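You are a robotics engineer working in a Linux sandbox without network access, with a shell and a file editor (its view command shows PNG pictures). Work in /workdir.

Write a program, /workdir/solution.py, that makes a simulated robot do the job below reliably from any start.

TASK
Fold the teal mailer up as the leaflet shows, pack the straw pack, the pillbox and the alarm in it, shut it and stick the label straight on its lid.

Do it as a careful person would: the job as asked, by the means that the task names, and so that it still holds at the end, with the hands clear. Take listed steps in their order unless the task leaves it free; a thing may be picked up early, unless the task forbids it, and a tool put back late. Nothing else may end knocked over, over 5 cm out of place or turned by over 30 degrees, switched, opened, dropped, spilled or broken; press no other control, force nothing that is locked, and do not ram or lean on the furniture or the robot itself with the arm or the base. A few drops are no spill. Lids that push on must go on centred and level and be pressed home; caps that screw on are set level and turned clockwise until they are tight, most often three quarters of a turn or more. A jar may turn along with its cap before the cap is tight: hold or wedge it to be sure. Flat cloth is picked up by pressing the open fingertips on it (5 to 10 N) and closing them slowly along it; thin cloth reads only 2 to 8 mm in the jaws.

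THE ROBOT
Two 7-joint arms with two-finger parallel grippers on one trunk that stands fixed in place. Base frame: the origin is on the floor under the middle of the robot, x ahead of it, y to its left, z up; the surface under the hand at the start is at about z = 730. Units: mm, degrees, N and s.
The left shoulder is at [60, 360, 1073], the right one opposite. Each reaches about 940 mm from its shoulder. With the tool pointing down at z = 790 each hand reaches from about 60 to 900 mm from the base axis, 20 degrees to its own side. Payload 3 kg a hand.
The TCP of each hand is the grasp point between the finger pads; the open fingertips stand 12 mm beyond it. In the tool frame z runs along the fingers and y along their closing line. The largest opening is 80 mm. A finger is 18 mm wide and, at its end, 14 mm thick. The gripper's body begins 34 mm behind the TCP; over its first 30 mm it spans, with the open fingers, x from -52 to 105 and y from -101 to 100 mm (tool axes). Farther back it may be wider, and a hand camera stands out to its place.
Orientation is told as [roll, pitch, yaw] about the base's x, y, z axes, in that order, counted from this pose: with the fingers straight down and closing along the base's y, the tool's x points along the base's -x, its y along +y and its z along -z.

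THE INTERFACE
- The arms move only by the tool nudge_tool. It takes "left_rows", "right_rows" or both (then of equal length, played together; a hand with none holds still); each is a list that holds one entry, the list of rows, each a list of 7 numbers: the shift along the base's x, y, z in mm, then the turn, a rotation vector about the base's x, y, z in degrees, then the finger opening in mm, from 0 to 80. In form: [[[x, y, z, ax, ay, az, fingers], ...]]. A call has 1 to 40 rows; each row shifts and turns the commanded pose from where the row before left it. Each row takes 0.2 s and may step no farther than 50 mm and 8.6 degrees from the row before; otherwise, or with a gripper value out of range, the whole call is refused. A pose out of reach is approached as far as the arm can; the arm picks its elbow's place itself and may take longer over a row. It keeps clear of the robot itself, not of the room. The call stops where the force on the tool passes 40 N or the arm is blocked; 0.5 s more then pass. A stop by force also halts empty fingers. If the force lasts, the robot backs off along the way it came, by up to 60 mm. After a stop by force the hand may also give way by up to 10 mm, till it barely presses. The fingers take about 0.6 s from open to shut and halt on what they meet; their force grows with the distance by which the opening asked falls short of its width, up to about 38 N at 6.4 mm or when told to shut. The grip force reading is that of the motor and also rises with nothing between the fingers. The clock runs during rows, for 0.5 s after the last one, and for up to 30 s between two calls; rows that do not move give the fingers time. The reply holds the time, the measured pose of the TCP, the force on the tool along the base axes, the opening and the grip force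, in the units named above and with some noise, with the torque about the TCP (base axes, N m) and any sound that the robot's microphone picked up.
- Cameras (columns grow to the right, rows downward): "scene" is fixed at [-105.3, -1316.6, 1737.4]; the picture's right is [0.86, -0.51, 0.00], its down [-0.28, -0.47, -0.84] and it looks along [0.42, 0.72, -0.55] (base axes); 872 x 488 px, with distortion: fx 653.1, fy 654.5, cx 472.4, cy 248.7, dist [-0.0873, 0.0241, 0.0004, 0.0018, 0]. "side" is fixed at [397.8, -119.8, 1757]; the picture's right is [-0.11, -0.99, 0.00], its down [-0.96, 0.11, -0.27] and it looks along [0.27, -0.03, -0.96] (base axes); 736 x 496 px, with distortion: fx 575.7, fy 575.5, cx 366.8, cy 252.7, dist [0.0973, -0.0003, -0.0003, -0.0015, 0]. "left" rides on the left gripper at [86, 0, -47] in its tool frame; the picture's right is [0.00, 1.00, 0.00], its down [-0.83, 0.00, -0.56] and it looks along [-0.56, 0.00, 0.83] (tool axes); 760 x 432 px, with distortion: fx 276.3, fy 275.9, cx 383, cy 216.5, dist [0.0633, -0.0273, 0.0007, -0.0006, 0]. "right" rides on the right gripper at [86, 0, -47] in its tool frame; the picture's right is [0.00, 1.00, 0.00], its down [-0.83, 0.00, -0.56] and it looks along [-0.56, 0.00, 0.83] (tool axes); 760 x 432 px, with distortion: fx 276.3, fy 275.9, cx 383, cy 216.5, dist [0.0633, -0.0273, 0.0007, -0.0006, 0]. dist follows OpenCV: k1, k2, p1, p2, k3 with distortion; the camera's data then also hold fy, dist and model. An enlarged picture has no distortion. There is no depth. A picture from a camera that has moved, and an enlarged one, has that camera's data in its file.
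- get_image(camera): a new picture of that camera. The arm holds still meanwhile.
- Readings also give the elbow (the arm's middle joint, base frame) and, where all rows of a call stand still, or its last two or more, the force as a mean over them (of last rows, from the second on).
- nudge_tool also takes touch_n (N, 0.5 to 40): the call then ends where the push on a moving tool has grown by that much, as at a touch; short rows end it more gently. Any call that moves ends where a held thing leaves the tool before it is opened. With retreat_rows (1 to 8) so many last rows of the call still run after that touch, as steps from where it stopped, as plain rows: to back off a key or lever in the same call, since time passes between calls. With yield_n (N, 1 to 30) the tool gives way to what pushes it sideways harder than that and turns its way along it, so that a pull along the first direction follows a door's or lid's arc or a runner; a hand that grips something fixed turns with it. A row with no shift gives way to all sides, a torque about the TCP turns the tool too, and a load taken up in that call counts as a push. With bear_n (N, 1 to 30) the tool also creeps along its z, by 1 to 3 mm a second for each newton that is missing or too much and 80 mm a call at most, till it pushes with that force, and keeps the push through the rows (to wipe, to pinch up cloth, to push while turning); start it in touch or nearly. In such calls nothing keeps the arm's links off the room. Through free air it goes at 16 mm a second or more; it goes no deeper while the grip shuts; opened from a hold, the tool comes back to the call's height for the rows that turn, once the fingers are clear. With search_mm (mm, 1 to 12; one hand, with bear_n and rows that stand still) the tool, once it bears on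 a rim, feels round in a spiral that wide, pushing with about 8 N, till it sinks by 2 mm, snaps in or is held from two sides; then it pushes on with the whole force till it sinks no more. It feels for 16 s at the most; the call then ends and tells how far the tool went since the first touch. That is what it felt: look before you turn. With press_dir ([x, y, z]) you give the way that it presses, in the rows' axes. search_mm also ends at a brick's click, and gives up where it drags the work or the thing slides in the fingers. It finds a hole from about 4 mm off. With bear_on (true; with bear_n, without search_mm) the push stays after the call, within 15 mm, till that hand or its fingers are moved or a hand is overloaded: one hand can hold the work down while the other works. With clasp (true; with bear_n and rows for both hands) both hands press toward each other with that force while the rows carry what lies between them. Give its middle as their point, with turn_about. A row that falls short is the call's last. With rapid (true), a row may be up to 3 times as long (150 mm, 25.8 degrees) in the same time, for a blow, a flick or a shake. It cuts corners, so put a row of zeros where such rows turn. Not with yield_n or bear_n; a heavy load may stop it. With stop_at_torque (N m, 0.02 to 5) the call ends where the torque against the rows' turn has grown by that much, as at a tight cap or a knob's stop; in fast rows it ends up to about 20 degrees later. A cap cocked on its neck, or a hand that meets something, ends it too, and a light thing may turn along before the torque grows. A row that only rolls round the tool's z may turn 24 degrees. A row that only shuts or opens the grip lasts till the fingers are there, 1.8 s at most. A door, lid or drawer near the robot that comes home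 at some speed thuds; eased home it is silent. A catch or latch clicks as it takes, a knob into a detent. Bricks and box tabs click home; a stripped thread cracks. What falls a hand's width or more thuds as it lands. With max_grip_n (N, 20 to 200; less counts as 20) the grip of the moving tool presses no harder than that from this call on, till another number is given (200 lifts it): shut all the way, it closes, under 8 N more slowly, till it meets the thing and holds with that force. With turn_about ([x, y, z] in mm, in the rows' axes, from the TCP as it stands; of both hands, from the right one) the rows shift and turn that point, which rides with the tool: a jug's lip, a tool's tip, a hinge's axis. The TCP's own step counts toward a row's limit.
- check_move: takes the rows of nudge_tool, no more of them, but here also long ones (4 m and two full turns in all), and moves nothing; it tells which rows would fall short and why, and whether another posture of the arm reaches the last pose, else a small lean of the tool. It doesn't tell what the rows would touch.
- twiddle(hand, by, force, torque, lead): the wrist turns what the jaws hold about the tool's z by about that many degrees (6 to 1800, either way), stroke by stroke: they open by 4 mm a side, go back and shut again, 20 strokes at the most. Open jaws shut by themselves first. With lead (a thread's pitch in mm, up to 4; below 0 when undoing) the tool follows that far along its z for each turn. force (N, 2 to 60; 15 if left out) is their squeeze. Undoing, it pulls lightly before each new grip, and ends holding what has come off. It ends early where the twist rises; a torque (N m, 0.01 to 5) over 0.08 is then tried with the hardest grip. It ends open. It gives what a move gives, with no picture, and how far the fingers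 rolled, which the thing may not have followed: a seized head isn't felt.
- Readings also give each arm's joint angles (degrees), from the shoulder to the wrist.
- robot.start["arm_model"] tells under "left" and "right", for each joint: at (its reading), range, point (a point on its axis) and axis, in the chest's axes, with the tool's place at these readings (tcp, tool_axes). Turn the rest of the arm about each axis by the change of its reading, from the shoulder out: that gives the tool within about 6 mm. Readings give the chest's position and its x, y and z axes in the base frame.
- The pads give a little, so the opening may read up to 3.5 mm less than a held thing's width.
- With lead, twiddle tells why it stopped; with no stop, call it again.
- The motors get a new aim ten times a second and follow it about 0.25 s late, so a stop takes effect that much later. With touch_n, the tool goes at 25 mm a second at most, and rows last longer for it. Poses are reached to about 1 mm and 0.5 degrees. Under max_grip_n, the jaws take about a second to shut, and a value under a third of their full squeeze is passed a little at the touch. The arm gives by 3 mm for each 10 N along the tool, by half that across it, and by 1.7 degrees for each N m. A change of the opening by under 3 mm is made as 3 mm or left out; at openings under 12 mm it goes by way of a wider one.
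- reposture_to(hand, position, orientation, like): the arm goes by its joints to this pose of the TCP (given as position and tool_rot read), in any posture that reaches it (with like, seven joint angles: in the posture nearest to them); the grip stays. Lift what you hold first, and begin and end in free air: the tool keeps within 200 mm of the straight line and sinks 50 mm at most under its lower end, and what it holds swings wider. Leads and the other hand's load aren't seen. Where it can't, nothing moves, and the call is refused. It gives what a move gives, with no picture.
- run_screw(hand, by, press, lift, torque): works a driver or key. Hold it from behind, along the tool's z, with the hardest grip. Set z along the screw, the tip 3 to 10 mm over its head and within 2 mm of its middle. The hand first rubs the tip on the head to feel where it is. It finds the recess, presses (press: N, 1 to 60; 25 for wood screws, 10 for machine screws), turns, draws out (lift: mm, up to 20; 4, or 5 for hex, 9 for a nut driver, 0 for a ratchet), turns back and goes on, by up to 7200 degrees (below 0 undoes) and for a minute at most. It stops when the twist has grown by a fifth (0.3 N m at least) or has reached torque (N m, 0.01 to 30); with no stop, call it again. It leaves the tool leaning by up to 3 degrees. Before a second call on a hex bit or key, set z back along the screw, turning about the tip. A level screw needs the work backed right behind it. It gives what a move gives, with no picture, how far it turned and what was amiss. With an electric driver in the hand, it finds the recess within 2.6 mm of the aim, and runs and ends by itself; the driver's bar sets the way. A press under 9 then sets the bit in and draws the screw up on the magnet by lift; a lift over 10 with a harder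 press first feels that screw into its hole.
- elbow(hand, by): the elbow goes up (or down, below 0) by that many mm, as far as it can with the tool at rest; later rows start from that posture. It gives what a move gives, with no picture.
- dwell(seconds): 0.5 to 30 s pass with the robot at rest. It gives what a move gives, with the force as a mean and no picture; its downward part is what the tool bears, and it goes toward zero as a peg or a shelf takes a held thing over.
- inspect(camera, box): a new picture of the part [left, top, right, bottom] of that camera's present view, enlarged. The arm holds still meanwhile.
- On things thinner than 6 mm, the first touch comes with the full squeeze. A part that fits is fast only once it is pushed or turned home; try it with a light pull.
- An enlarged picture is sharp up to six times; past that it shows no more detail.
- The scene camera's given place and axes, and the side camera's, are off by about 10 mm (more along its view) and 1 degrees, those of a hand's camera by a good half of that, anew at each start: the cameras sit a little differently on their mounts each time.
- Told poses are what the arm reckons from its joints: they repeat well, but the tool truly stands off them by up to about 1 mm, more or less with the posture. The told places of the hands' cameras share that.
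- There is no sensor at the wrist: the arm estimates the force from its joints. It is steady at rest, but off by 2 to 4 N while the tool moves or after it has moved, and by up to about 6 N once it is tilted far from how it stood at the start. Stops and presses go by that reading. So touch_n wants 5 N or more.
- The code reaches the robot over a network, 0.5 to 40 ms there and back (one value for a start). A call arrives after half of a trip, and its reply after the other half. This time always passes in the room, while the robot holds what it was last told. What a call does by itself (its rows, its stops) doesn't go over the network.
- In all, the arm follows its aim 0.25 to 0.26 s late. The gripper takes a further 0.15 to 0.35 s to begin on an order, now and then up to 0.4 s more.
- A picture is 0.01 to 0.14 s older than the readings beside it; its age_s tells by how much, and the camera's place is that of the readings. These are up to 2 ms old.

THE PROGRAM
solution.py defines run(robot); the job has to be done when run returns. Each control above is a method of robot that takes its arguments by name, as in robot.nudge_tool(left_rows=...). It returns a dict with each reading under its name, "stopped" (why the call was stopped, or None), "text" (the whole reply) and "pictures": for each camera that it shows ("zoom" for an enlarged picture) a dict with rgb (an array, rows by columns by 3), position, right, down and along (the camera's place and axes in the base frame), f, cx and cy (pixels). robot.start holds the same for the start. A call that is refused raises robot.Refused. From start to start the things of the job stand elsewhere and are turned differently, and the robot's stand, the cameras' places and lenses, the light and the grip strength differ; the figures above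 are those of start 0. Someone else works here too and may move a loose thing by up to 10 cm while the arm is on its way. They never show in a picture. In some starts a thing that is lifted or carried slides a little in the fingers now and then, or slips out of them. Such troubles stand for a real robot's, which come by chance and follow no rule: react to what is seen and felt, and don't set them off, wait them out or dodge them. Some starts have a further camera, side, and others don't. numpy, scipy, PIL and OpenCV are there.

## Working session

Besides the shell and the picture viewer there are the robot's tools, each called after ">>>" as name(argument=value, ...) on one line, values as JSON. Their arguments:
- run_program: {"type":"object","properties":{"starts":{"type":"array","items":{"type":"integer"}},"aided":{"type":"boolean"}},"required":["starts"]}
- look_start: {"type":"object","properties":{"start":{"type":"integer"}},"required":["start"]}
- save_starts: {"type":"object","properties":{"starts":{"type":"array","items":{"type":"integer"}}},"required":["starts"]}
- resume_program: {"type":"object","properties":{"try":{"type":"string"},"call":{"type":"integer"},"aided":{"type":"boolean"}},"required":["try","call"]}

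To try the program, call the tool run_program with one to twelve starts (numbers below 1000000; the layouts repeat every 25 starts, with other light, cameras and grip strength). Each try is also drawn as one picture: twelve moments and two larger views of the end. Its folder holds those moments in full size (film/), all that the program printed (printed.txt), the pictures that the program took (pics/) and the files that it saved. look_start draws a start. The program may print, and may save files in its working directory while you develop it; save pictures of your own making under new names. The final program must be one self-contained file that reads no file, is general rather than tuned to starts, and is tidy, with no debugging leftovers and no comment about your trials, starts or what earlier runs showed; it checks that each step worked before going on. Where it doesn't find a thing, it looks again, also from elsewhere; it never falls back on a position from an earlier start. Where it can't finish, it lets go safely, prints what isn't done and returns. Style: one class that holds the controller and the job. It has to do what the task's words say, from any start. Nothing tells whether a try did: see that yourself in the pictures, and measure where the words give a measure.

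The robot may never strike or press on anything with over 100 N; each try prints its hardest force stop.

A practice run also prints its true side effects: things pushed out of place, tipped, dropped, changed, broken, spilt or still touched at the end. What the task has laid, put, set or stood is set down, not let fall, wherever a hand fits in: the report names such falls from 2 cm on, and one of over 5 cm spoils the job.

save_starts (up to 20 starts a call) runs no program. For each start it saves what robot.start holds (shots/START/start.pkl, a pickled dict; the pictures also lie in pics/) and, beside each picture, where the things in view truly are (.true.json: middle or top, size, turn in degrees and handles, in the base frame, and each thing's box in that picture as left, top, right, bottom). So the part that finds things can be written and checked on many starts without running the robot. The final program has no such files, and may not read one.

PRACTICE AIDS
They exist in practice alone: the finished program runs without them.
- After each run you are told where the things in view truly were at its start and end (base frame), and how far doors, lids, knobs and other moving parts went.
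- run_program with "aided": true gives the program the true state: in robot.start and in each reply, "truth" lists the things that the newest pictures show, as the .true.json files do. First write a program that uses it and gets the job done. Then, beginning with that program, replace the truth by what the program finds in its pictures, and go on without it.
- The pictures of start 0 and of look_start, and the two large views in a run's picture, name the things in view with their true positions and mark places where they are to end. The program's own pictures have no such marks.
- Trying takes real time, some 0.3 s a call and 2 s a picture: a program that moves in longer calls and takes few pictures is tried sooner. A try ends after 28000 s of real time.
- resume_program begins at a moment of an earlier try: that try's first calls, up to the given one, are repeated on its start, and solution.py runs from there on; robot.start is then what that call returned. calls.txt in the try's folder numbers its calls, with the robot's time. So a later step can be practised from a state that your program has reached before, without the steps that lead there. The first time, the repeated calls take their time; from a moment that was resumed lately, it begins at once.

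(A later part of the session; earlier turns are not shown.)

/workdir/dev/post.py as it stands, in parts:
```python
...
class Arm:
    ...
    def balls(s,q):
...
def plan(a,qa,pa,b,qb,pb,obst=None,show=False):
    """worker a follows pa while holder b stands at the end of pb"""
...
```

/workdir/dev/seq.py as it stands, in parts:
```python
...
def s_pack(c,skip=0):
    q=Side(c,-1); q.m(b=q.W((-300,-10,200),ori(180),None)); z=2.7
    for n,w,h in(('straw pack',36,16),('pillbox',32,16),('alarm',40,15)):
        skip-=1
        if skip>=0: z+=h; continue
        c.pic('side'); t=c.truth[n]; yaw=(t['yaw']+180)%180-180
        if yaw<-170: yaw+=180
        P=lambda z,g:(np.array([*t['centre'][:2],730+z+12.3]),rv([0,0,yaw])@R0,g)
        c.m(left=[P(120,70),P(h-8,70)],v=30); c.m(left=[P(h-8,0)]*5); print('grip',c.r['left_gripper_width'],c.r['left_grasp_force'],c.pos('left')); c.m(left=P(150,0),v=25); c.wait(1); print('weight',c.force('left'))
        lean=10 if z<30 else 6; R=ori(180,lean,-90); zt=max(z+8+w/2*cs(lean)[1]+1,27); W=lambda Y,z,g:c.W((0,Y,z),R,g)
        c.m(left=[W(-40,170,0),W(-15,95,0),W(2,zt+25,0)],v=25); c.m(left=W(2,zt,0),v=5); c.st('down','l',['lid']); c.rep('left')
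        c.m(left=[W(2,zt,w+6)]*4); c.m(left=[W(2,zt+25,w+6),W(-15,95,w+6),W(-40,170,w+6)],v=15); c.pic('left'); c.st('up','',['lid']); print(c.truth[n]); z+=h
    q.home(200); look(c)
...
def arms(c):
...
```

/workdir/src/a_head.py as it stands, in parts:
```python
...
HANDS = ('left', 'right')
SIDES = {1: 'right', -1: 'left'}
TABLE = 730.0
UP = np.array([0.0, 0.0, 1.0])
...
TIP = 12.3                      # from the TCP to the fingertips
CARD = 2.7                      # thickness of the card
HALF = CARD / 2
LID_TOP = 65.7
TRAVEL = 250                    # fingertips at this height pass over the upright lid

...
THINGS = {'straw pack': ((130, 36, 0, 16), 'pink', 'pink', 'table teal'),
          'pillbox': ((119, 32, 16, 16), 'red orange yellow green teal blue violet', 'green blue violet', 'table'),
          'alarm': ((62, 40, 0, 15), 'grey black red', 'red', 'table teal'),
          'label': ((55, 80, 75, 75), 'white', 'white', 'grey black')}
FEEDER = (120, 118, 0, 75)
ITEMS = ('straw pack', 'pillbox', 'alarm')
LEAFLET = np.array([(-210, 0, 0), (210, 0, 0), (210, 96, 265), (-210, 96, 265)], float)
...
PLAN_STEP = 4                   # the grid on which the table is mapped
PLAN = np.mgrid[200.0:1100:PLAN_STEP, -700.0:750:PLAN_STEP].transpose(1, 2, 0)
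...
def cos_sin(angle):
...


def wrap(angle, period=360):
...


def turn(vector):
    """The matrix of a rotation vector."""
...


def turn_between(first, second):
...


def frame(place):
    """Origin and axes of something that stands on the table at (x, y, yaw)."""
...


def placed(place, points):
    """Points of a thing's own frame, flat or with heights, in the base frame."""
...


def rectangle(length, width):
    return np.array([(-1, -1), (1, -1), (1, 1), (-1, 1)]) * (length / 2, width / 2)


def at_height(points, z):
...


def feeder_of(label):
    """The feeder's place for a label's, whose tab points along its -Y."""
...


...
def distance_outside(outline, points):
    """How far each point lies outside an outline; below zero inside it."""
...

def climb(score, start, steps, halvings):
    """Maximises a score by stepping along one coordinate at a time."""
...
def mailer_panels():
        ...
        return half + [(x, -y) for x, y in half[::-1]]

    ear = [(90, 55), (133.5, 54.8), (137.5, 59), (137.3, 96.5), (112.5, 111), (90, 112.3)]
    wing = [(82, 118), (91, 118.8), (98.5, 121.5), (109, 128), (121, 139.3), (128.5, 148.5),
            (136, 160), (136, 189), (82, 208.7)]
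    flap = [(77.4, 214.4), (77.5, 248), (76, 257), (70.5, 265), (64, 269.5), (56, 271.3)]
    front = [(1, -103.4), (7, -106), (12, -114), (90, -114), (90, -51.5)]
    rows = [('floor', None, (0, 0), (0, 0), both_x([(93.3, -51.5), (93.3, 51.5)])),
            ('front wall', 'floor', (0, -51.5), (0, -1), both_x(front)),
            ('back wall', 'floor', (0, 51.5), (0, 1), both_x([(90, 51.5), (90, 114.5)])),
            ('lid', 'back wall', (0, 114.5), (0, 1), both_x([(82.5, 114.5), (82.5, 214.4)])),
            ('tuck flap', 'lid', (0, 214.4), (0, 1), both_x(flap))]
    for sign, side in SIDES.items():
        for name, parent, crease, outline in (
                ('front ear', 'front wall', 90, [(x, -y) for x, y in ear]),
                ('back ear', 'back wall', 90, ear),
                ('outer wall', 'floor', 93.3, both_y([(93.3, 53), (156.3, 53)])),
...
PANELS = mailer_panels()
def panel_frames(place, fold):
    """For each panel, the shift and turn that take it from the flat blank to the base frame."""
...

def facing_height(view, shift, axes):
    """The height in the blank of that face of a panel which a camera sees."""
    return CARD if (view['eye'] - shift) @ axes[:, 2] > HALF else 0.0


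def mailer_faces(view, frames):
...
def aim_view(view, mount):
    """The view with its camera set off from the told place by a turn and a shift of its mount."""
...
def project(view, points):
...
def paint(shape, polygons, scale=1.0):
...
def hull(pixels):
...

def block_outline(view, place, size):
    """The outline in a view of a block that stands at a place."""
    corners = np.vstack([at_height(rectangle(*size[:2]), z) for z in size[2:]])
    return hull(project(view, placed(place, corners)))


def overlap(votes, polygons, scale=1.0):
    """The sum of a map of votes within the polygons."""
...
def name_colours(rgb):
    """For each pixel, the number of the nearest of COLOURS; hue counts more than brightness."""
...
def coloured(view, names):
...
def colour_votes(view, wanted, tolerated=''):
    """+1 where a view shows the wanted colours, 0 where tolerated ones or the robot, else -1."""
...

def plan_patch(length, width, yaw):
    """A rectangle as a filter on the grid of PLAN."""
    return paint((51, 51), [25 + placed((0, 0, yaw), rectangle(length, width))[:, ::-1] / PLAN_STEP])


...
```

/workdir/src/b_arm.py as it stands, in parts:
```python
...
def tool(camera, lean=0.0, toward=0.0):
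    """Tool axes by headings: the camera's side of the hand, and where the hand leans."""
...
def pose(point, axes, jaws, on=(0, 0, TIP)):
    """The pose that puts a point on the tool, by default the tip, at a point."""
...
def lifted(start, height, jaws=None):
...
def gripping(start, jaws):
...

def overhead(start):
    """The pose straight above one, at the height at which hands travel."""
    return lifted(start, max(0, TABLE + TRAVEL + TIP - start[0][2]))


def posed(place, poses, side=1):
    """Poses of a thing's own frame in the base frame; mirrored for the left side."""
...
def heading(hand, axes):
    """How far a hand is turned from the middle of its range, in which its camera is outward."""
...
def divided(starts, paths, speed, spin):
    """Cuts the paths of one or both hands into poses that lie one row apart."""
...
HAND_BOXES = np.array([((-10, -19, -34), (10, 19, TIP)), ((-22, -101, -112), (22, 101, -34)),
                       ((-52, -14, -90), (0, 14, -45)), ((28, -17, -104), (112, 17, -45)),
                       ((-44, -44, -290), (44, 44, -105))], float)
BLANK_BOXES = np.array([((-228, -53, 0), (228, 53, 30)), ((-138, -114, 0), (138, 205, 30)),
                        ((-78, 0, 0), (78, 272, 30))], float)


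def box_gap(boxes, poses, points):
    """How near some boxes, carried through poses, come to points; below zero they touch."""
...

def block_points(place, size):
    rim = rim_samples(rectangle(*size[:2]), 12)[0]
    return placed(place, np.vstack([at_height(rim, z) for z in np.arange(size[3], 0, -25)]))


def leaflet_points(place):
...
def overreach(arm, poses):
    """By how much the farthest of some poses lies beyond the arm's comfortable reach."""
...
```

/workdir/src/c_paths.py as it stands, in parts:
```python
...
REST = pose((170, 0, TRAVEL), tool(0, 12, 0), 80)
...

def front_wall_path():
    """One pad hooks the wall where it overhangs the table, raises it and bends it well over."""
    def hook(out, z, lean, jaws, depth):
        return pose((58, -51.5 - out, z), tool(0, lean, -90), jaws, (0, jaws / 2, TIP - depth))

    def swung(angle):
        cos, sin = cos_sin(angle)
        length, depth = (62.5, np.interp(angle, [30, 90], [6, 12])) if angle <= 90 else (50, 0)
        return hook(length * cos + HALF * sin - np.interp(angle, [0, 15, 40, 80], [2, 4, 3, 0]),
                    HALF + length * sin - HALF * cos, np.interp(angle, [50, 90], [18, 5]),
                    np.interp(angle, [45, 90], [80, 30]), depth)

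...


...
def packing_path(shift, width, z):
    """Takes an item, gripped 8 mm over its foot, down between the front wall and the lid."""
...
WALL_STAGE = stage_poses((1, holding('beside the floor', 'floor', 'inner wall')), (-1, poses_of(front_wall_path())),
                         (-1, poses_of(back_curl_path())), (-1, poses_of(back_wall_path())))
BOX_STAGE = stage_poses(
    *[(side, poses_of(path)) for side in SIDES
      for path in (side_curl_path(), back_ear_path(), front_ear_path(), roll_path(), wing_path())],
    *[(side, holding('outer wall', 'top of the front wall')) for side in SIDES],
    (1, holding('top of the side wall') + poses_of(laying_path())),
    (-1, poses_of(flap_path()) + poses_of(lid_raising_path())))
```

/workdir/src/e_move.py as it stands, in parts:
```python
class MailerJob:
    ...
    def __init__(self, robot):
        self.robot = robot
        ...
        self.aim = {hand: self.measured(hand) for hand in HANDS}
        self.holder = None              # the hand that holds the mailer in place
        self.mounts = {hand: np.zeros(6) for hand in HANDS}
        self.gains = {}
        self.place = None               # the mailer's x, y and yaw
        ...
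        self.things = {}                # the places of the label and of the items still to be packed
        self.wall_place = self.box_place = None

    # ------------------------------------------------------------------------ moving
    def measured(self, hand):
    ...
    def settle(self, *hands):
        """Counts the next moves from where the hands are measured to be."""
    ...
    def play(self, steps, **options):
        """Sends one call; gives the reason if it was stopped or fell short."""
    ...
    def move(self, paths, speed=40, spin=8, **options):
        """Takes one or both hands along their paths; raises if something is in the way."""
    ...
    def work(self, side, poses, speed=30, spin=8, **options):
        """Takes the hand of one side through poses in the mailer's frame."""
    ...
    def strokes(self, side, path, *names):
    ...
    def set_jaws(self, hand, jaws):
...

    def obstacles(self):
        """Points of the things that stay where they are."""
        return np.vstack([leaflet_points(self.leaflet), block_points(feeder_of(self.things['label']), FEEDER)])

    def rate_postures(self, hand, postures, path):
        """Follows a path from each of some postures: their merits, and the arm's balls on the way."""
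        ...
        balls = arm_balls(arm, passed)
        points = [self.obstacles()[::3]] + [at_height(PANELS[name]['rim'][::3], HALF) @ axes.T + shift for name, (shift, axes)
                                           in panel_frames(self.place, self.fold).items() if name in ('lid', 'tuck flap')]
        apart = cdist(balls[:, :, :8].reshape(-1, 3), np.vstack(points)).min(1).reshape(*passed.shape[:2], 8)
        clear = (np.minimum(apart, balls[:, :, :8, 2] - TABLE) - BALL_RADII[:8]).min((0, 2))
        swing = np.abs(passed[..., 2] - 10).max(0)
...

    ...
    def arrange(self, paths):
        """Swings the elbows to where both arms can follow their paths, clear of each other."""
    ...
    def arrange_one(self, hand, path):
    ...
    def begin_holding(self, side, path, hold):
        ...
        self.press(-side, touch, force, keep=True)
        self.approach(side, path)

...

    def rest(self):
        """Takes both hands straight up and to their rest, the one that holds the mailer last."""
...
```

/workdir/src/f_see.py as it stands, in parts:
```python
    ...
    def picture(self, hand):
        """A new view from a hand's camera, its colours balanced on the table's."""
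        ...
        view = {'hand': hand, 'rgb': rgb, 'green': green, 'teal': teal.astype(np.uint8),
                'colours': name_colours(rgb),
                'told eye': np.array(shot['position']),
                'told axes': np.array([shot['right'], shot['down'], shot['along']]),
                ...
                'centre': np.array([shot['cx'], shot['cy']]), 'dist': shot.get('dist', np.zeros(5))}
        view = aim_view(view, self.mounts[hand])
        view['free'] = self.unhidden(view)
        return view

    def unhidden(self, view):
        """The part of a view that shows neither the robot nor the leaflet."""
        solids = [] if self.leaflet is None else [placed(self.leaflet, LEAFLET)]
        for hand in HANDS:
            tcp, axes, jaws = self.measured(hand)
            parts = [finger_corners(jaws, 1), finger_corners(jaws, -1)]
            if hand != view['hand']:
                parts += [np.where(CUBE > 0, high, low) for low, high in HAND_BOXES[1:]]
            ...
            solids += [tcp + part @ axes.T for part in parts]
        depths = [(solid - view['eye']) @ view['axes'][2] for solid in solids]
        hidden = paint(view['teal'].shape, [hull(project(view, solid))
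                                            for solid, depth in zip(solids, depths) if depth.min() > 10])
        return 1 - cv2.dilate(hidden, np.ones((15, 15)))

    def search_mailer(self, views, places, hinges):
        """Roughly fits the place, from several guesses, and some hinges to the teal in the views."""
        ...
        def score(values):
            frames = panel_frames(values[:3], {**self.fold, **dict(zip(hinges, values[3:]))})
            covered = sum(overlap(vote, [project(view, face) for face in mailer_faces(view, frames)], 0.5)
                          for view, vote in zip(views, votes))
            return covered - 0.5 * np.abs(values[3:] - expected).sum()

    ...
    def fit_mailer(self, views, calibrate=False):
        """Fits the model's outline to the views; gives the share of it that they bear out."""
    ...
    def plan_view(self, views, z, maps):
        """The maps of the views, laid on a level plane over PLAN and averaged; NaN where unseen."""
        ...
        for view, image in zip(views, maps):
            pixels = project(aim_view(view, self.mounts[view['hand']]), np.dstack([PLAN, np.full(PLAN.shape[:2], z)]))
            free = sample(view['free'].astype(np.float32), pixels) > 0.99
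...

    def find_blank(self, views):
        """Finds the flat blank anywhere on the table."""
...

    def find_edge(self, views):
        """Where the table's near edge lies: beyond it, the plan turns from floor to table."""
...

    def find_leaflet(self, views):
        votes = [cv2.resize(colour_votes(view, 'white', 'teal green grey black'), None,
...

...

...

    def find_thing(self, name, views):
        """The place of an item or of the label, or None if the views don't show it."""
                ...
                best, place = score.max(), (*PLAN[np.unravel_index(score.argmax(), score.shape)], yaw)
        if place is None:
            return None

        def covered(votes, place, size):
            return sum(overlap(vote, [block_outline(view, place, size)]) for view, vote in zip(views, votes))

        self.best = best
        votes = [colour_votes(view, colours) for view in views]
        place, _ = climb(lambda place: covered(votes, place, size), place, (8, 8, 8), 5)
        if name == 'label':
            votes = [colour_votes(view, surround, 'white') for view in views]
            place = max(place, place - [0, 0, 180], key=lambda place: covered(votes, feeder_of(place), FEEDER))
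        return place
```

```bash
cd /workdir && python - <<'E'
import re
def sub(path, old, new):
    s=open(path).read(); assert s.count(old)==1,(path,old,s.count(old)); open(path,'w').write(s.replace(old,new))
# ---- head
sub('src/a_head.py','''def rectangle(length, width):''','''def offset_to(start, goal, period=360):
    """The shift and the shortest turn from one place to another."""
    return np.r_[np.subtract(goal, start)[:2], wrap(goal[2] - start[2], period)]


def near(start, goal, distance, angle, period=360):
    x, y, yaw = offset_to(start, goal, period)
    return np.hypot(x, y) < distance and abs(yaw) < angle


def between(start, goal):
    """Places a few mm and degrees apart that lead from one place to another."""
    offset = offset_to(start, goal)
    count = int(max(np.hypot(*offset[:2]) / 12, abs(offset[2]) / 3)) + 2
    return list(start + np.linspace(0, 1, count)[:, None] * offset)


def rectangle(length, width):''')
sub('src/a_head.py','''def facing_height(view, shift, axes):''','''def mailer_points(place, fold, names=PANELS):
    frames = panel_frames(place, fold)
    return np.vstack([at_height(PANELS[name]['rim'][::2], HALF) @ frames[name][1].T + frames[name][0]
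                      for name in names])


def facing_height(view, shift, axes):''')
sub('src/a_head.py','''def block_outline(view, place, size):
    """The outline in a view of a block that stands at a place."""
    corners = np.vstack([at_height(rectangle(*size[:2]), z) for z in size[2:]])
    return hull(project(view, placed(place, corners)))
''','''def hide(view, solids):
    """Marks what some convex solids cover in a view as not to be used."""
    outlines = [hull(project(view, solid)) for solid in solids
                if ((solid - view['eye']) @ view['axes'][2]).min() > 10]
    view['free'] = view['free'] * (1 - cv2.dilate(paint(view['free'].shape, outlines), np.ones((15, 15))))


def block_corners(size):
    return np.vstack([at_height(rectangle(*size[:2]), z) for z in size[2:]])
''')
sub('src/a_head.py','''def plan_patch(length, width, yaw):''','''def covered(views, votes, corners):
    """The sum of the views' votes within the outline of a solid."""
    return sum(overlap(vote, [hull(project(view, corners))]) for view, vote in zip(views, votes))


def filled(views, colours, corners):
    """The share of a solid's visible outline that shows certain colours."""
    shown = covered(views, [coloured(view, colours) * view['free'] for view in views], corners)
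    return shown / max(150, covered(views, [view['free'] for view in views], corners))


def fit_solid(views, colours, corners_at, start, steps):
    """Finds the values for which a solid's outline covers certain colours best; and their share."""
    votes = [colour_votes(view, colours) for view in views]
    values, _ = climb(lambda values: covered(views, votes, corners_at(values)), start, steps, 5)
    return values, filled(views, colours, corners_at(values))


def plan_patch(length, width, yaw):''')
sub('src/a_head.py','''TRAVEL = 250 ''','''SET_TIME = 10                   # a crease that is held bent for so long springs back least
TRAVEL = 250 ''')
# ---- arm
sub('src/b_arm.py','''                        ((-78, 0, 0), (78, 272, 30))], float)
''','''                        ((-78, 0, 0), (78, 272, 30)), ((-175, -95, 0), (175, 95, 30))], float)
TRAY_BOXES = np.array([((-228, -53, 0), (228, 53, 30)), ((-140, -70, 0), (140, 70, 70))], float)
''')
sub('src/b_arm.py','''def block_points(place, size):''','''def sweep_gap(sweep, points):
    """The same for a sweep: a list of (boxes, poses)."""
    return min(box_gap(boxes, poses, points) for boxes, poses in sweep)


def sliding(boxes, *places):
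    """The sweep of the mailer along a route."""
    return [(boxes, [(*frame(place), 0) for leg in zip(places, places[1:]) for place in between(*leg)])]


def block_points(place, size):''')
sub('src/b_arm.py','''def overhead(start):
    """The pose straight above one, at the height at which hands travel."""
    return lifted(start, max(0, TABLE + TRAVEL + TIP - start[0][2]))
''','''def overhead(start, height=TRAVEL):
    """The pose straight above one, by default at the height at which hands travel."""
    return lifted(start, max(0, TABLE + height + TIP - start[0][2]))
''')
# ---- paths
sub('src/c_paths.py','''def front_wall_path():''','''def working(place, stage):
    """The sweep of both hands through the poses of a stage of the work."""
    return [(HAND_BOXES, posed(place, poses, side)) for side, poses in stage.items()]


def caging(corner, camera, z=0.8, out=0):
    """Shut fingertips in a corner of the blank's outline, between an ear and a side."""
    tip = np.array((153, 63.5) if camera % 180 else (148, 68.5)) + out
    return pose((*corner * tip, z), tool(camera), 0)


def grips_for(name):
    """Ways to grip an item, in its own frame: (pose, width, awkwardness). Only 0 to 10 can pack."""
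    length, width = THINGS[name][0][:2]
    ways = [(camera, width, shift) for camera in (0, 180) for shift in ((0, -20, 20) if length > 100 else (0,))]
    ways += [(camera, length, 0) for camera in (90, 270) if length < 70]
    return [(pose((shift, 0, 8), tool(camera, lean, camera + 180), min(span + 18, 80)), span,
             abs(shift) / 4 + lean + 25 * (span != width))
            for camera, span, shift in ways for lean in (0, 20, 32, 44)]


def front_wall_path():''')
# ---- move
sub('src/e_move.py','''        self.holder = None              # the hand that holds the mailer in place
''','''        self.holder = None              # the hand that holds the mailer in place
        self.carrier = None             # the hand that carries an item or the label
''')
sub('src/e_move.py','''        self.wall_place = self.box_place = None
''','''        self.fixtures = None            # points on the leaflet and the feeder
        self.wall_place = self.box_place = None
        self.stack = CARD               # the height of what is packed
''')
sub('src/e_move.py','''    def obstacles(self):
        """Points of the things that stay where they are."""
        return np.vstack([leaflet_points(self.leaflet), block_points(feeder_of(self.things['label']), FEEDER)])

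''','')
sub('src/e_move.py','''        points = [self.obstacles()[::3]] + [at_height(PANELS[name]['rim'][::3], HALF) @ axes.T + shift for name, (shift, axes)
                                           in panel_frames(self.place, self.fold).items() if name in ('lid', 'tuck flap')]
        apart = cdist(balls[:, :, :8].reshape(-1, 3), np.vstack(points)).min(1).reshape(*passed.shape[:2], 8)
''','''        points = np.vstack([self.fixtures[::3], mailer_points(self.place, self.fold, ('lid', 'tuck flap'))])
        apart = cdist(balls[:, :, :8].reshape(-1, 3), points).min(1).reshape(*passed.shape[:2], 8)
''')
s=open('src/e_move.py').read(); s=s[:s.index('    def rest(self):')]
s+='''    def travel(self, hand, goal, height):
        """Goes to a pose; if that is not close by, then over it at a height."""
        start = self.aim[hand]
        far = np.hypot(*(goal[0] - start[0])[:2]) > 25 or np.linalg.norm(turn_between(start[1], goal[1])) > 15
        self.move({hand: [overhead(start, height), overhead(goal, height)] * far + [goal]}, 30)

    def rests(self, aside=0):
        """Where the hands wait and look from: either side of the mailer, or moved aside from there."""
        x, y, yaw = self.place
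        station = (min(x, 650) - aside, y, np.clip(wrap(yaw + 90), -25, 25) - 90)
        return {hand: posed(station, [lifted(REST, abs(aside))], side) for side, hand in SIDES.items()}

    def rise(self):
        """Takes both hands straight up, the one that holds the mailer last, and lets go of that."""
        for hand in sorted(HANDS, key=lambda hand: hand == self.holder):
            if hand != self.carrier and self.aim[hand][2] < 9 and self.reading[f'{hand}_grasp_force'] > 8:
                self.set_jaws(hand, min(80, self.measured(hand)[2] + 25))
            if self.aim[hand][0][2] < TABLE + TRAVEL - 20:
                self.move({hand: [overhead(self.aim[hand])]}, 30)
            if self.holder not in (None, hand):
                self.move({hand: self.rests()[hand]})
        self.holder = None

    def rest(self, aside=0):
        self.rise()
        self.move({hand: [gripping(rest, 0 if hand == self.carrier else 80)]
                   for hand, (rest,) in self.rests(aside).items()})
        self.settle(*HANDS)
'''
open('src/e_move.py','w').write(s)
# ---- see
sub('src/f_see.py','''        view = aim_view(view, self.mounts[hand])
        view['free'] = self.unhidden(view)
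        return view

    def unhidden(self, view):
        """The part of a view that shows neither the robot nor the leaflet."""
        solids = [] if self.leaflet is None else [placed(self.leaflet, LEAFLET)]
''','''        view = aim_view(view, self.mounts[hand])
        hide(view, self.robot_solids(hand) + ([] if self.leaflet is None else [placed(self.leaflet, LEAFLET)]))
        return view

    def robot_solids(self, viewer):
        """The parts of the robot that may show in the picture from a hand."""
        solids = []
''')
sub('src/f_see.py',"if hand != view['hand']:","if hand != viewer:")
sub('src/f_see.py','''        depths = [(solid - view['eye']) @ view['axes'][2] for solid in solids]
        hidden = paint(view['teal'].shape, [hull(project(view, solid))
                                            for solid, depth in zip(solids, depths) if depth.min() > 10])
        return 1 - cv2.dilate(hidden, np.ones((15, 15)))
''','''        return solids
''')
sub('src/f_see.py',"'colours': name_colours(rgb),\n","'colours': name_colours(rgb), 'free': np.ones(teal.shape, np.uint8),\n")
sub('src/f_see.py','''            covered = sum(overlap(vote, [project(view, face) for face in mailer_faces(view, frames)], 0.5)
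                          for view, vote in zip(views, votes))
            return covered - 0.5''','''            teal = sum(overlap(vote, [project(view, face) for face in mailer_faces(view, frames)], 0.5)
                       for view, vote in zip(views, votes))
            return teal - 0.5''')
sub('src/f_see.py',"project(aim_view(view, self.mounts[view['hand']]), np.dstack","project(view, np.dstack")
s=open('src/f_see.py').read()
a=s.index('    def find_edge(self'); b=s.index('    def find_leaflet')
s=s[:a]+'''    def find_edges(self, views):
        """The x of the table's near edge, or None, and the y of its left one: the floor is greyer."""
        def first_rise(strip):
            rises = np.nan_to_num(strip[3:] - strip[:-3]).clip(-0.15, 0.15).mean(1)
            rises = np.convolve(rises, [0.3, 0.4, 0.3], 'same')
            return (rises.argmax() + 1.5) * PLAN_STEP if rises.max() > 0.04 else None

        warmth = self.plan_view(views, TABLE, [np.log((view['rgb'][..., 0] + 5) / (view['rgb'][..., 2] + 5))
                                               for view in views])
        xs, ys = PLAN[:, 0, 0], PLAN[0, :, 1]
        front = first_rise(warmth[xs < 560][:, np.abs(ys) < 400])
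        if front is None:
            return None, None
        left = first_rise(warmth[np.abs(xs - xs[0] - front - 190) < 170][:, ys > 300].T[::-1])
        return xs[0] + front, ys[-1] - (left or 100)

'''+s[b:]
s=s[:s.index('''        if place is None:
            return None

        def covered''')]
s+='''        if place is None:
            return None
        place, _ = fit_solid(views, colours, lambda place: placed(place, block_corners(size)), place, (8, 8, 8))
        if name != 'label':
            return place
        dark, turned = max((filled(views, f'{surround} white', placed(feeder_of(place - [0, 0, turned]), block_corners(FEEDER))), turned)
                           for turned in (0, 180))
        return place - [0, 0, turned] if dark > 0.7 else None

    def find_held(self, name, views, hand, corners):
        """How far a thing in the jaws has slid along the tool's x and z and turned about its y."""
        tcp, axes, _ = self.measured(hand)

        def corners_at(slide):
            return tcp + (corners @ turn([0, slide[2], 0]).T + [slide[0], 0, slide[1]]) @ axes.T

        slide, share = fit_solid(views, THINGS[name][1], corners_at, (0, 0, 0), (6, 3, 4))
        return slide if share > 0.5 else None

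    def overview(self, x):
        """Four views from high over the table."""
        self.move({hand: [overhead(self.aim[hand], 400)] for hand in HANDS})
        views = []
        for lean in (22, -3):
            self.move({hand: [pose((x, -200 * side, TABLE + 400), tool(180, lean, 0), 0)]
                       for side, hand in SIDES.items()})
            views += [self.picture(hand) for hand in HANDS]
        return views

    def survey(self):
        """Finds the table's edges, the leaflet, the blank and the things; calibrates on the blank."""
        for x in (430, 500, 380):
            views = self.overview(x)
            self.edge, _ = self.find_edges(views)
            if self.edge is None:
                continue
            self.leaflet = self.find_leaflet(views)
            for view in views:
                hide(view, [placed(self.leaflet, LEAFLET)])
            self.find_blank(views)
            middle = placed(self.place, (0, 78))
            for over in (pose((130, 0, TRAVEL), tool(0), 0), pose((160, -30, TRAVEL), tool(45, 10, -135), 0)):
                self.move({hand: posed((min(middle[0], 680), middle[1], -90), [over], side)
                           for side, hand in SIDES.items()})
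                views += [self.picture(hand) for hand in HANDS]
            if self.fit_mailer(views, calibrate=True) < 0.5:
                self.mounts = {hand: np.zeros(6) for hand in HANDS}
                continue
            views = [aim_view(view, self.mounts[view['hand']]) for view in views]
            self.edge, self.left_edge = self.find_edges(views[:4])
            self.things = {name: self.find_thing(name, views) for name in THINGS}
            if self.edge is not None and all(place is not None for place in self.things.values()):
                self.leaflet = self.find_leaflet(views)
                self.fixtures = np.vstack([leaflet_points(self.leaflet),
                                           block_points(feeder_of(self.things['label']), FEEDER)])
                return
        raise RuntimeError('not everything was found')

    def locate(self, name):
        """Looks all over the table for a thing that is no longer where it was."""
        self.rise()
        for x in (430, 520):
            place = self.find_thing(name, self.overview(x))
            if place is not None:
                self.things[name] = place
                self.rest()
                return
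        raise RuntimeError(f'the {name} is not in sight')

    def look(self, **_):
        pass
'''
s=s[:s.index('    def look(self')]
s+='''    def look(self, expected=()):
        """From rest: finds the mailer, the angles of some creases whatever they are, and moved items."""
        self.fold.update(expected)
        self.bent.update(expected)
        place, fold = self.place, dict(self.fold)
        for aside in (0, 70, -50):
            self.rest(aside)
            views = [self.picture(hand) for hand in HANDS]
            guesses = [place] + [place + (*70 * np.array(cos_sin(way)), 0) for way in range(0, 360, 60) if aside]
            self.search_mailer(views, guesses, list(expected))
            if self.fit_mailer(views) > 0.45:
                break
            self.place, self.fold = place, dict(fold)
        else:
            raise RuntimeError('the mailer does not look as it should')
        for name in self.loose_items():
            seen = self.find_thing(name, views)
            if seen is not None and not near(self.things[name], seen, 30, 180) and self.off_mailer(seen):
                self.things[name] = seen
        return views

    def loose_items(self):
        return [name for name in ITEMS if name in self.things]

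    def off_mailer(self, place):
        return distance_outside(placed(self.place, rectangle(190, 110)), [place[:2]])[0] > 0
'''
open('src/f_see.py','w').write(s)
E
cat > src/g_plan.py <<'E'

    # ------------------------------------------------------------------------ planning

    def item_points(self, name):
        return block_points(self.things[name], THINGS[name][0])

    def in_way(self, sweep):
        return [name for name in self.loose_items() if sweep_gap(sweep, self.item_points(name)) < 12]

    def sweep_cost(self, sweep):
        """High for coming near the leaflet or the feeder; low for items, which can be moved."""
        return 3 * max(0, 40 - sweep_gap(sweep, self.fixtures)) + 6 * len(self.in_way(sweep))

    def reach_cost(self, place, stage):
        return 3 * max(0, *(overreach(self.arms[hand], posed(place, stage[side], side)) + 10
                            for side, hand in SIDES.items()))

    def box_sweep(self, place):
        return working(place, BOX_STAGE) + sliding(TRAY_BOXES, place, place)

    def wall_sweep(self, place):
        return (working(place, WALL_STAGE) + sliding(BLANK_BOXES, place, place)
                + sliding(TRAY_BOXES, place, self.box_place))

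    def overhang(self, place):
        """How far the front wall juts out over the table's edge where it is hooked."""
        return self.edge - placed(place, (-49, -111))[0]

    def choose_places(self):
        """Where to raise the front and back walls, at the table's edge, and where to do the rest."""
        def box_cost(place):
            return (self.reach_cost(place, BOX_STAGE) + self.sweep_cost(self.box_sweep(place))
                    + 0.08 * abs(place[0] - 530) + 0.04 * abs(place[1]))

        def wall_cost(place):
            return (self.reach_cost(place, WALL_STAGE) + self.sweep_cost(self.wall_sweep(place))
                    + 0.4 * (place[2] + 90) + 0.3 * abs(self.overhang(place) - 40)
                    + 0.03 * abs(place[1] - self.place[1]) + 0.03 * abs(place[1]))

        self.box_place = min((np.array([max(480, self.edge + 75) + x, y, -90])
                              for x in range(0, 81, 20) for y in range(-140, 161, 20)), key=box_cost)
        places = [np.array([self.edge + x, y, yaw]) for x in range(40, 111, 10)
                  for y in range(-180, 161, 20) for yaw in range(-90, -49, 10)]
        self.wall_place = min((place for place in places if 30 <= self.overhang(place) <= 75
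                               and blank_supported(place, self.edge)), key=wall_cost)

    def blank_route(self):
        """The places by which the blank gets to the table's edge: straight, or turning on the way."""
        def cost(route):
            legs = [offset_to(*leg) for leg in zip(route, route[1:])]
            passed = [place for leg in zip(route, route[1:]) for place in between(*leg)][3:]
            return (self.sweep_cost(sliding(BLANK_BOXES, *route[:1], *route)) + 8 * len(legs)
                    + sum(0.03 * np.hypot(x, y) for x, y, _ in legs)
                    + 20 * sum(not blank_supported(place, self.edge) for place in passed))

        start, goal = self.place, self.wall_place
        swing = offset_to(start, goal)[2]
        return min([[start, goal]] + [[start, np.array([self.edge + x, y, start[2] + part * swing]), goal]
                                      for x in range(70, 231, 40) for y in range(-160, 161, 40)
                                      for part in (0, 0.5, 1)], key=cost)

    def cage_plan(self, way):
        """How many places of a way the hands can take the blank through; their corners and cameras."""
        def reach(hand, corner, camera):
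            poses = [posed(place, [caging(corner, camera)])[0] for place in way]
            turns = [abs(heading(hand, axes)) for _, axes, _ in poses]
            usable = [turned < 110 and overreach(self.arms[hand], [step]) < 5
                      and box_gap(HAND_BOXES, [step], self.fixtures) > 12
                      and (step[0][1] - place[1]) * self.arms[hand]['sign'] < -42
                      for step, place, turned in zip(poses, way, turns)]
            count = (usable + [False]).index(False)
            return count, -max(turns[:max(count, 1)]), camera

        plans = []
        for corner in np.array([(1, 1), (1, -1), (-1, 1), (-1, -1)]):
            corners = dict(zip(HANDS, (corner, -corner)))
            best = {hand: max(reach(hand, corners[hand], camera) for camera in (0, 90, 180, 270)) for hand in HANDS}
            long_lever = corner.prod() * (way[-1][2] - way[0][2]) < 0
            plans.append((min(best[hand][0] for hand in HANDS), long_lever,
                          {hand: (corners[hand], best[hand][2]) for hand in HANDS}))
        count, _, cage = max(plans, key=lambda plan: plan[:2])
        return count, cage

    def grip_cost(self, name, place, grip, around):
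        """How badly the left hand gets at an item that lies at a place."""
        goal = posed(place, [grip])[0]
        poses = [goal, lifted(goal, 40), lifted(goal, 120)]
        turned = abs(heading('left', goal[1]))
        return (4 * max(0, overreach(self.arms['left'], poses) + 2) + 0.05 * turned + 5 * max(0, turned - 125)
                + 4 * max(0, 6 - box_gap(HAND_BOXES, poses, around)))

    def surroundings(self, name):
        return np.vstack([self.fixtures, mailer_points(self.place, self.fold)]
                         + [self.item_points(other) for other in self.loose_items() if other != name])

    def best_grip(self, name):
        around, place = self.surroundings(name), self.things[name]

        def cost(way):
            swing = turn_between(self.aim['left'][1], posed(place, [way[0]])[0][1])
            return way[2] + self.grip_cost(name, place, way[0], around) + 0.03 * np.linalg.norm(swing)

        return min(grips_for(name), key=cost)

    def parking_place(self, name, grip, sweep):
        """A place for an item that is out of the way, and where it can be gripped for packing."""
        size, around = THINGS[name][0], self.surroundings(name)

        def cost(place):
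            points = block_points(place, size)
            crowd = box_gap(np.array([block_corners(size)[[0, 6]]]), [(*frame(place), 0)], around)
            return (3 * max(0, 35 - sweep_gap(sweep, points)) + 2 * max(0, 45 - crowd)
                    + 3 * max(0, self.edge + 30 - points[:, 0].min(), points[:, 1].max() + 30 - self.left_edge)
                    + self.grip_cost(name, place, grip, around) + 0.2 * max(0, place[0] - 700)
                    + 0.02 * np.hypot(*offset_to(self.things[name], place)[:2]))

        places = [np.array([x, y, yaw]) for x in np.arange(self.edge + 50, 800, 30)
                  for y in np.arange(self.left_edge - 50, 100, -25) for yaw in (0, 90, 180, 270)]
        return min((place for place in places if abs(heading('left', frame(place)[1] @ grip[1])) < 100), key=cost)
E
cat > src/h_job.py <<'E'

    # ------------------------------------------------------------------------ the items

    def holds(self, width):
        return abs(self.reading['left_gripper_width'] - width + 1) < 7

    def reach_for(self, name):
        """Brings the left hand close over an item, following it if it has been moved; gives the grip."""
        height = 120
        for _ in range(8):
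            grip = self.best_grip(name)
            goal = posed(self.things[name], [grip[0]])[0]
            if height == 120:
                self.arrange_one('left', [overhead(goal), goal])
            self.travel('left', lifted(goal, height), 190)
            seen = self.find_thing(name, [self.picture('left')])
            if seen is None:
                self.locate(name)
                height = 120
                continue
            steady = near(self.things[name], seen, 6, 5, 180)
            self.things[name] = self.things[name] + offset_to(self.things[name], seen, 180)
            if steady and height == 40:
                return grip
            height = 40
        raise RuntimeError(f'the {name} could not be made out')

    def pick_up(self, name):
        for _ in range(4):
            grip, width, awkward = self.reach_for(name)
            goal = posed(self.things[name], [grip])[0]
            self.move({'left': [lifted(goal, 40), lifted(goal, 22)]}, 15)
            if not self.play(divided(self.aim, {'left': [goal]}, 4, 8), touch_n=8):
                self.set_jaws('left', 0)
                self.play(divided(self.aim, {'left': [lifted(self.aim['left'], 15)]}, 5, 8))
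                if self.holds(width):
                    self.carrier = 'left'
                    return grip, width, awkward
                self.set_jaws('left', 80)
            self.shift('left', 60)
        raise RuntimeError(f'the {name} could not be gripped')

    def carry(self, poses, width, speed=25):
        """Takes an item along, and tells at once if it has slipped out."""
        for step in poses:
            self.move({'left': [gripping(step, 0)]}, speed)
            if not self.holds(width):
                self.carrier = None
                raise RuntimeError('the item slipped out')

    def lower_and_release(self, goal, width):
        self.play(divided(self.aim, {'left': [gripping(goal, 0)]}, 4, 8), touch_n=7)
        self.set_jaws('left', min(80, width + 8))
        self.carrier = None

    def set_down(self, name, place, grip, width):
        goal = posed(place, [grip])[0]
        height = 60 if box_gap(TRAY_BOXES, [(*frame(self.place), 0)], np.linspace(self.aim['left'][0], goal[0], 20) * [1, 1, 0] + TABLE * UP) > 150 or self.fold['front wall'] < 20 else 130
        self.carry([overhead(self.aim['left'], height), overhead(goal, height), lifted(goal, 18)], width)
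        self.lower_and_release(goal, width)
        self.things[name] = place
        self.move({'left': [lifted(goal, 25, self.aim['left'][2]), overhead(goal, 130)]}, 15)

    def park(self, name, sweep):
        grip, width, _ = self.pick_up(name)
        self.set_down(name, self.parking_place(name, grip, sweep), grip, width)

    def clear_way(self, sweep, later=()):
        """Moves the items that lie in a sweep, or that can't be packed from where they are."""
        def misplaced():
            return [name for name in self.loose_items()
                    if name in self.in_way(sweep) or name not in self.parked and self.best_grip(name)[2] > 10]

        for _ in range(5):
            names = misplaced()
            if not names:
                return
            name = min(names, key=lambda name: self.things[name][0])
            self.parked.add(name)
            self.park(name, sweep + list(later))
            self.look()

    def pack(self, name):
        size, colours = THINGS[name][:2]
        grip, width, awkward = self.pick_up(name)
        if awkward > 10:
            self.set_down(name, self.parking_place(name, grip, self.box_sweep(self.place)), grip, width)
            grip, width, _ = self.pick_up(name)
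        corners = (block_corners((*size[:2], 0, size[3])) - grip[0]) @ grip[1]
        path = packing_path(-corners[:, 0].mean(), width, self.stack)
        try:
            self.carry([overhead(self.aim['left'], 130)] + posed(self.place, path['bring'][0], -1), width)
            slide = self.find_held(name, [self.picture(hand) for hand in HANDS], 'left', corners)
            if slide is not None:
                path = packing_path(-corners[:, 0].mean() - slide[0], width, self.stack)
            self.carry(posed(self.place, path['approach'][0], -1), width, 15)
        except RuntimeError:
            if self.carrier:
                self.set_down(name, self.things[name], grip, width)
            raise
        self.lower_and_release(posed(self.place, path['lower'][0], -1)[0], width)
        self.strokes(-1, path, 'leave')

    def packed(self, name, views):
        """Whether an item shows on top of what is in the mailer; if so it counts as packed."""
        size, colours = THINGS[name][:2]
        top = self.stack + size[3]
        corners = block_corners((min(size[0], 70), size[1] - 8, top, top))
        place, share = fit_solid(views, colours.replace(' teal', ''), lambda place: placed(self.place, placed(place, corners) - TABLE * UP),
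                                 (0, 3, 0), (6, 6, 4))
        if share < 0.5 or not near((0, 3, 0), place, 45, 30):
            return False
        self.stack = top
        del self.things[name]
        return True

    # ------------------------------------------------------------------------ the mailer

    def push_blank(self, goal):
        """Moves the flat blank toward a place between shut fingertips in two opposite corners."""
        way = between(self.place, goal)
        count, cage = self.cage_plan(way)
        if count < 2:
            raise RuntimeError('the hands cannot get at the blank')

        def tips(*stops):
            return {hand: [posed(place, [caging(*cage[hand], z, out)])[0] for place, z, out in stops] for hand in HANDS}

        start, end = way[0], way[count - 1]
        self.arrange(tips((start, TRAVEL, 10), *[(place, 1, 0) for place in way[:count]]))
        self.move(tips((start, TRAVEL, 10), (start, 14, 10)), 30)
        self.settle(*HANDS)
        self.move(tips((start, 4, 10)), 4)
        self.move(tips((start, 0.6, 10)), 1)
        self.move(tips((start, 0.6, 0)), 3)
        for first in range(1, count, 5):
            self.settle(*HANDS)
            self.move(tips(*[(place, 0.6, 0) for place in way[first:min(first + 5, count)]]), 5, 1.5)
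        self.move(tips((end, 1.5, 5), (end, 20, 6)), 4)

    def bring_blank(self):
        """Gets the flat blank to where its front wall overhangs the table."""
        for _ in range(8):
            if near(self.place, self.wall_place, 12, 4) and self.overhang(self.place) > 22:
                return
            route = self.blank_route()
            self.clear_way(sliding(BLANK_BOXES, *route), self.wall_sweep(self.wall_place) + self.box_sweep(self.box_place))
            self.push_blank(route[1])
            self.place = self.caged_place(route[1])
            self.look()
        raise RuntimeError('the blank does not get to the edge of the table')
E
echo
```

```text
(no output)
```

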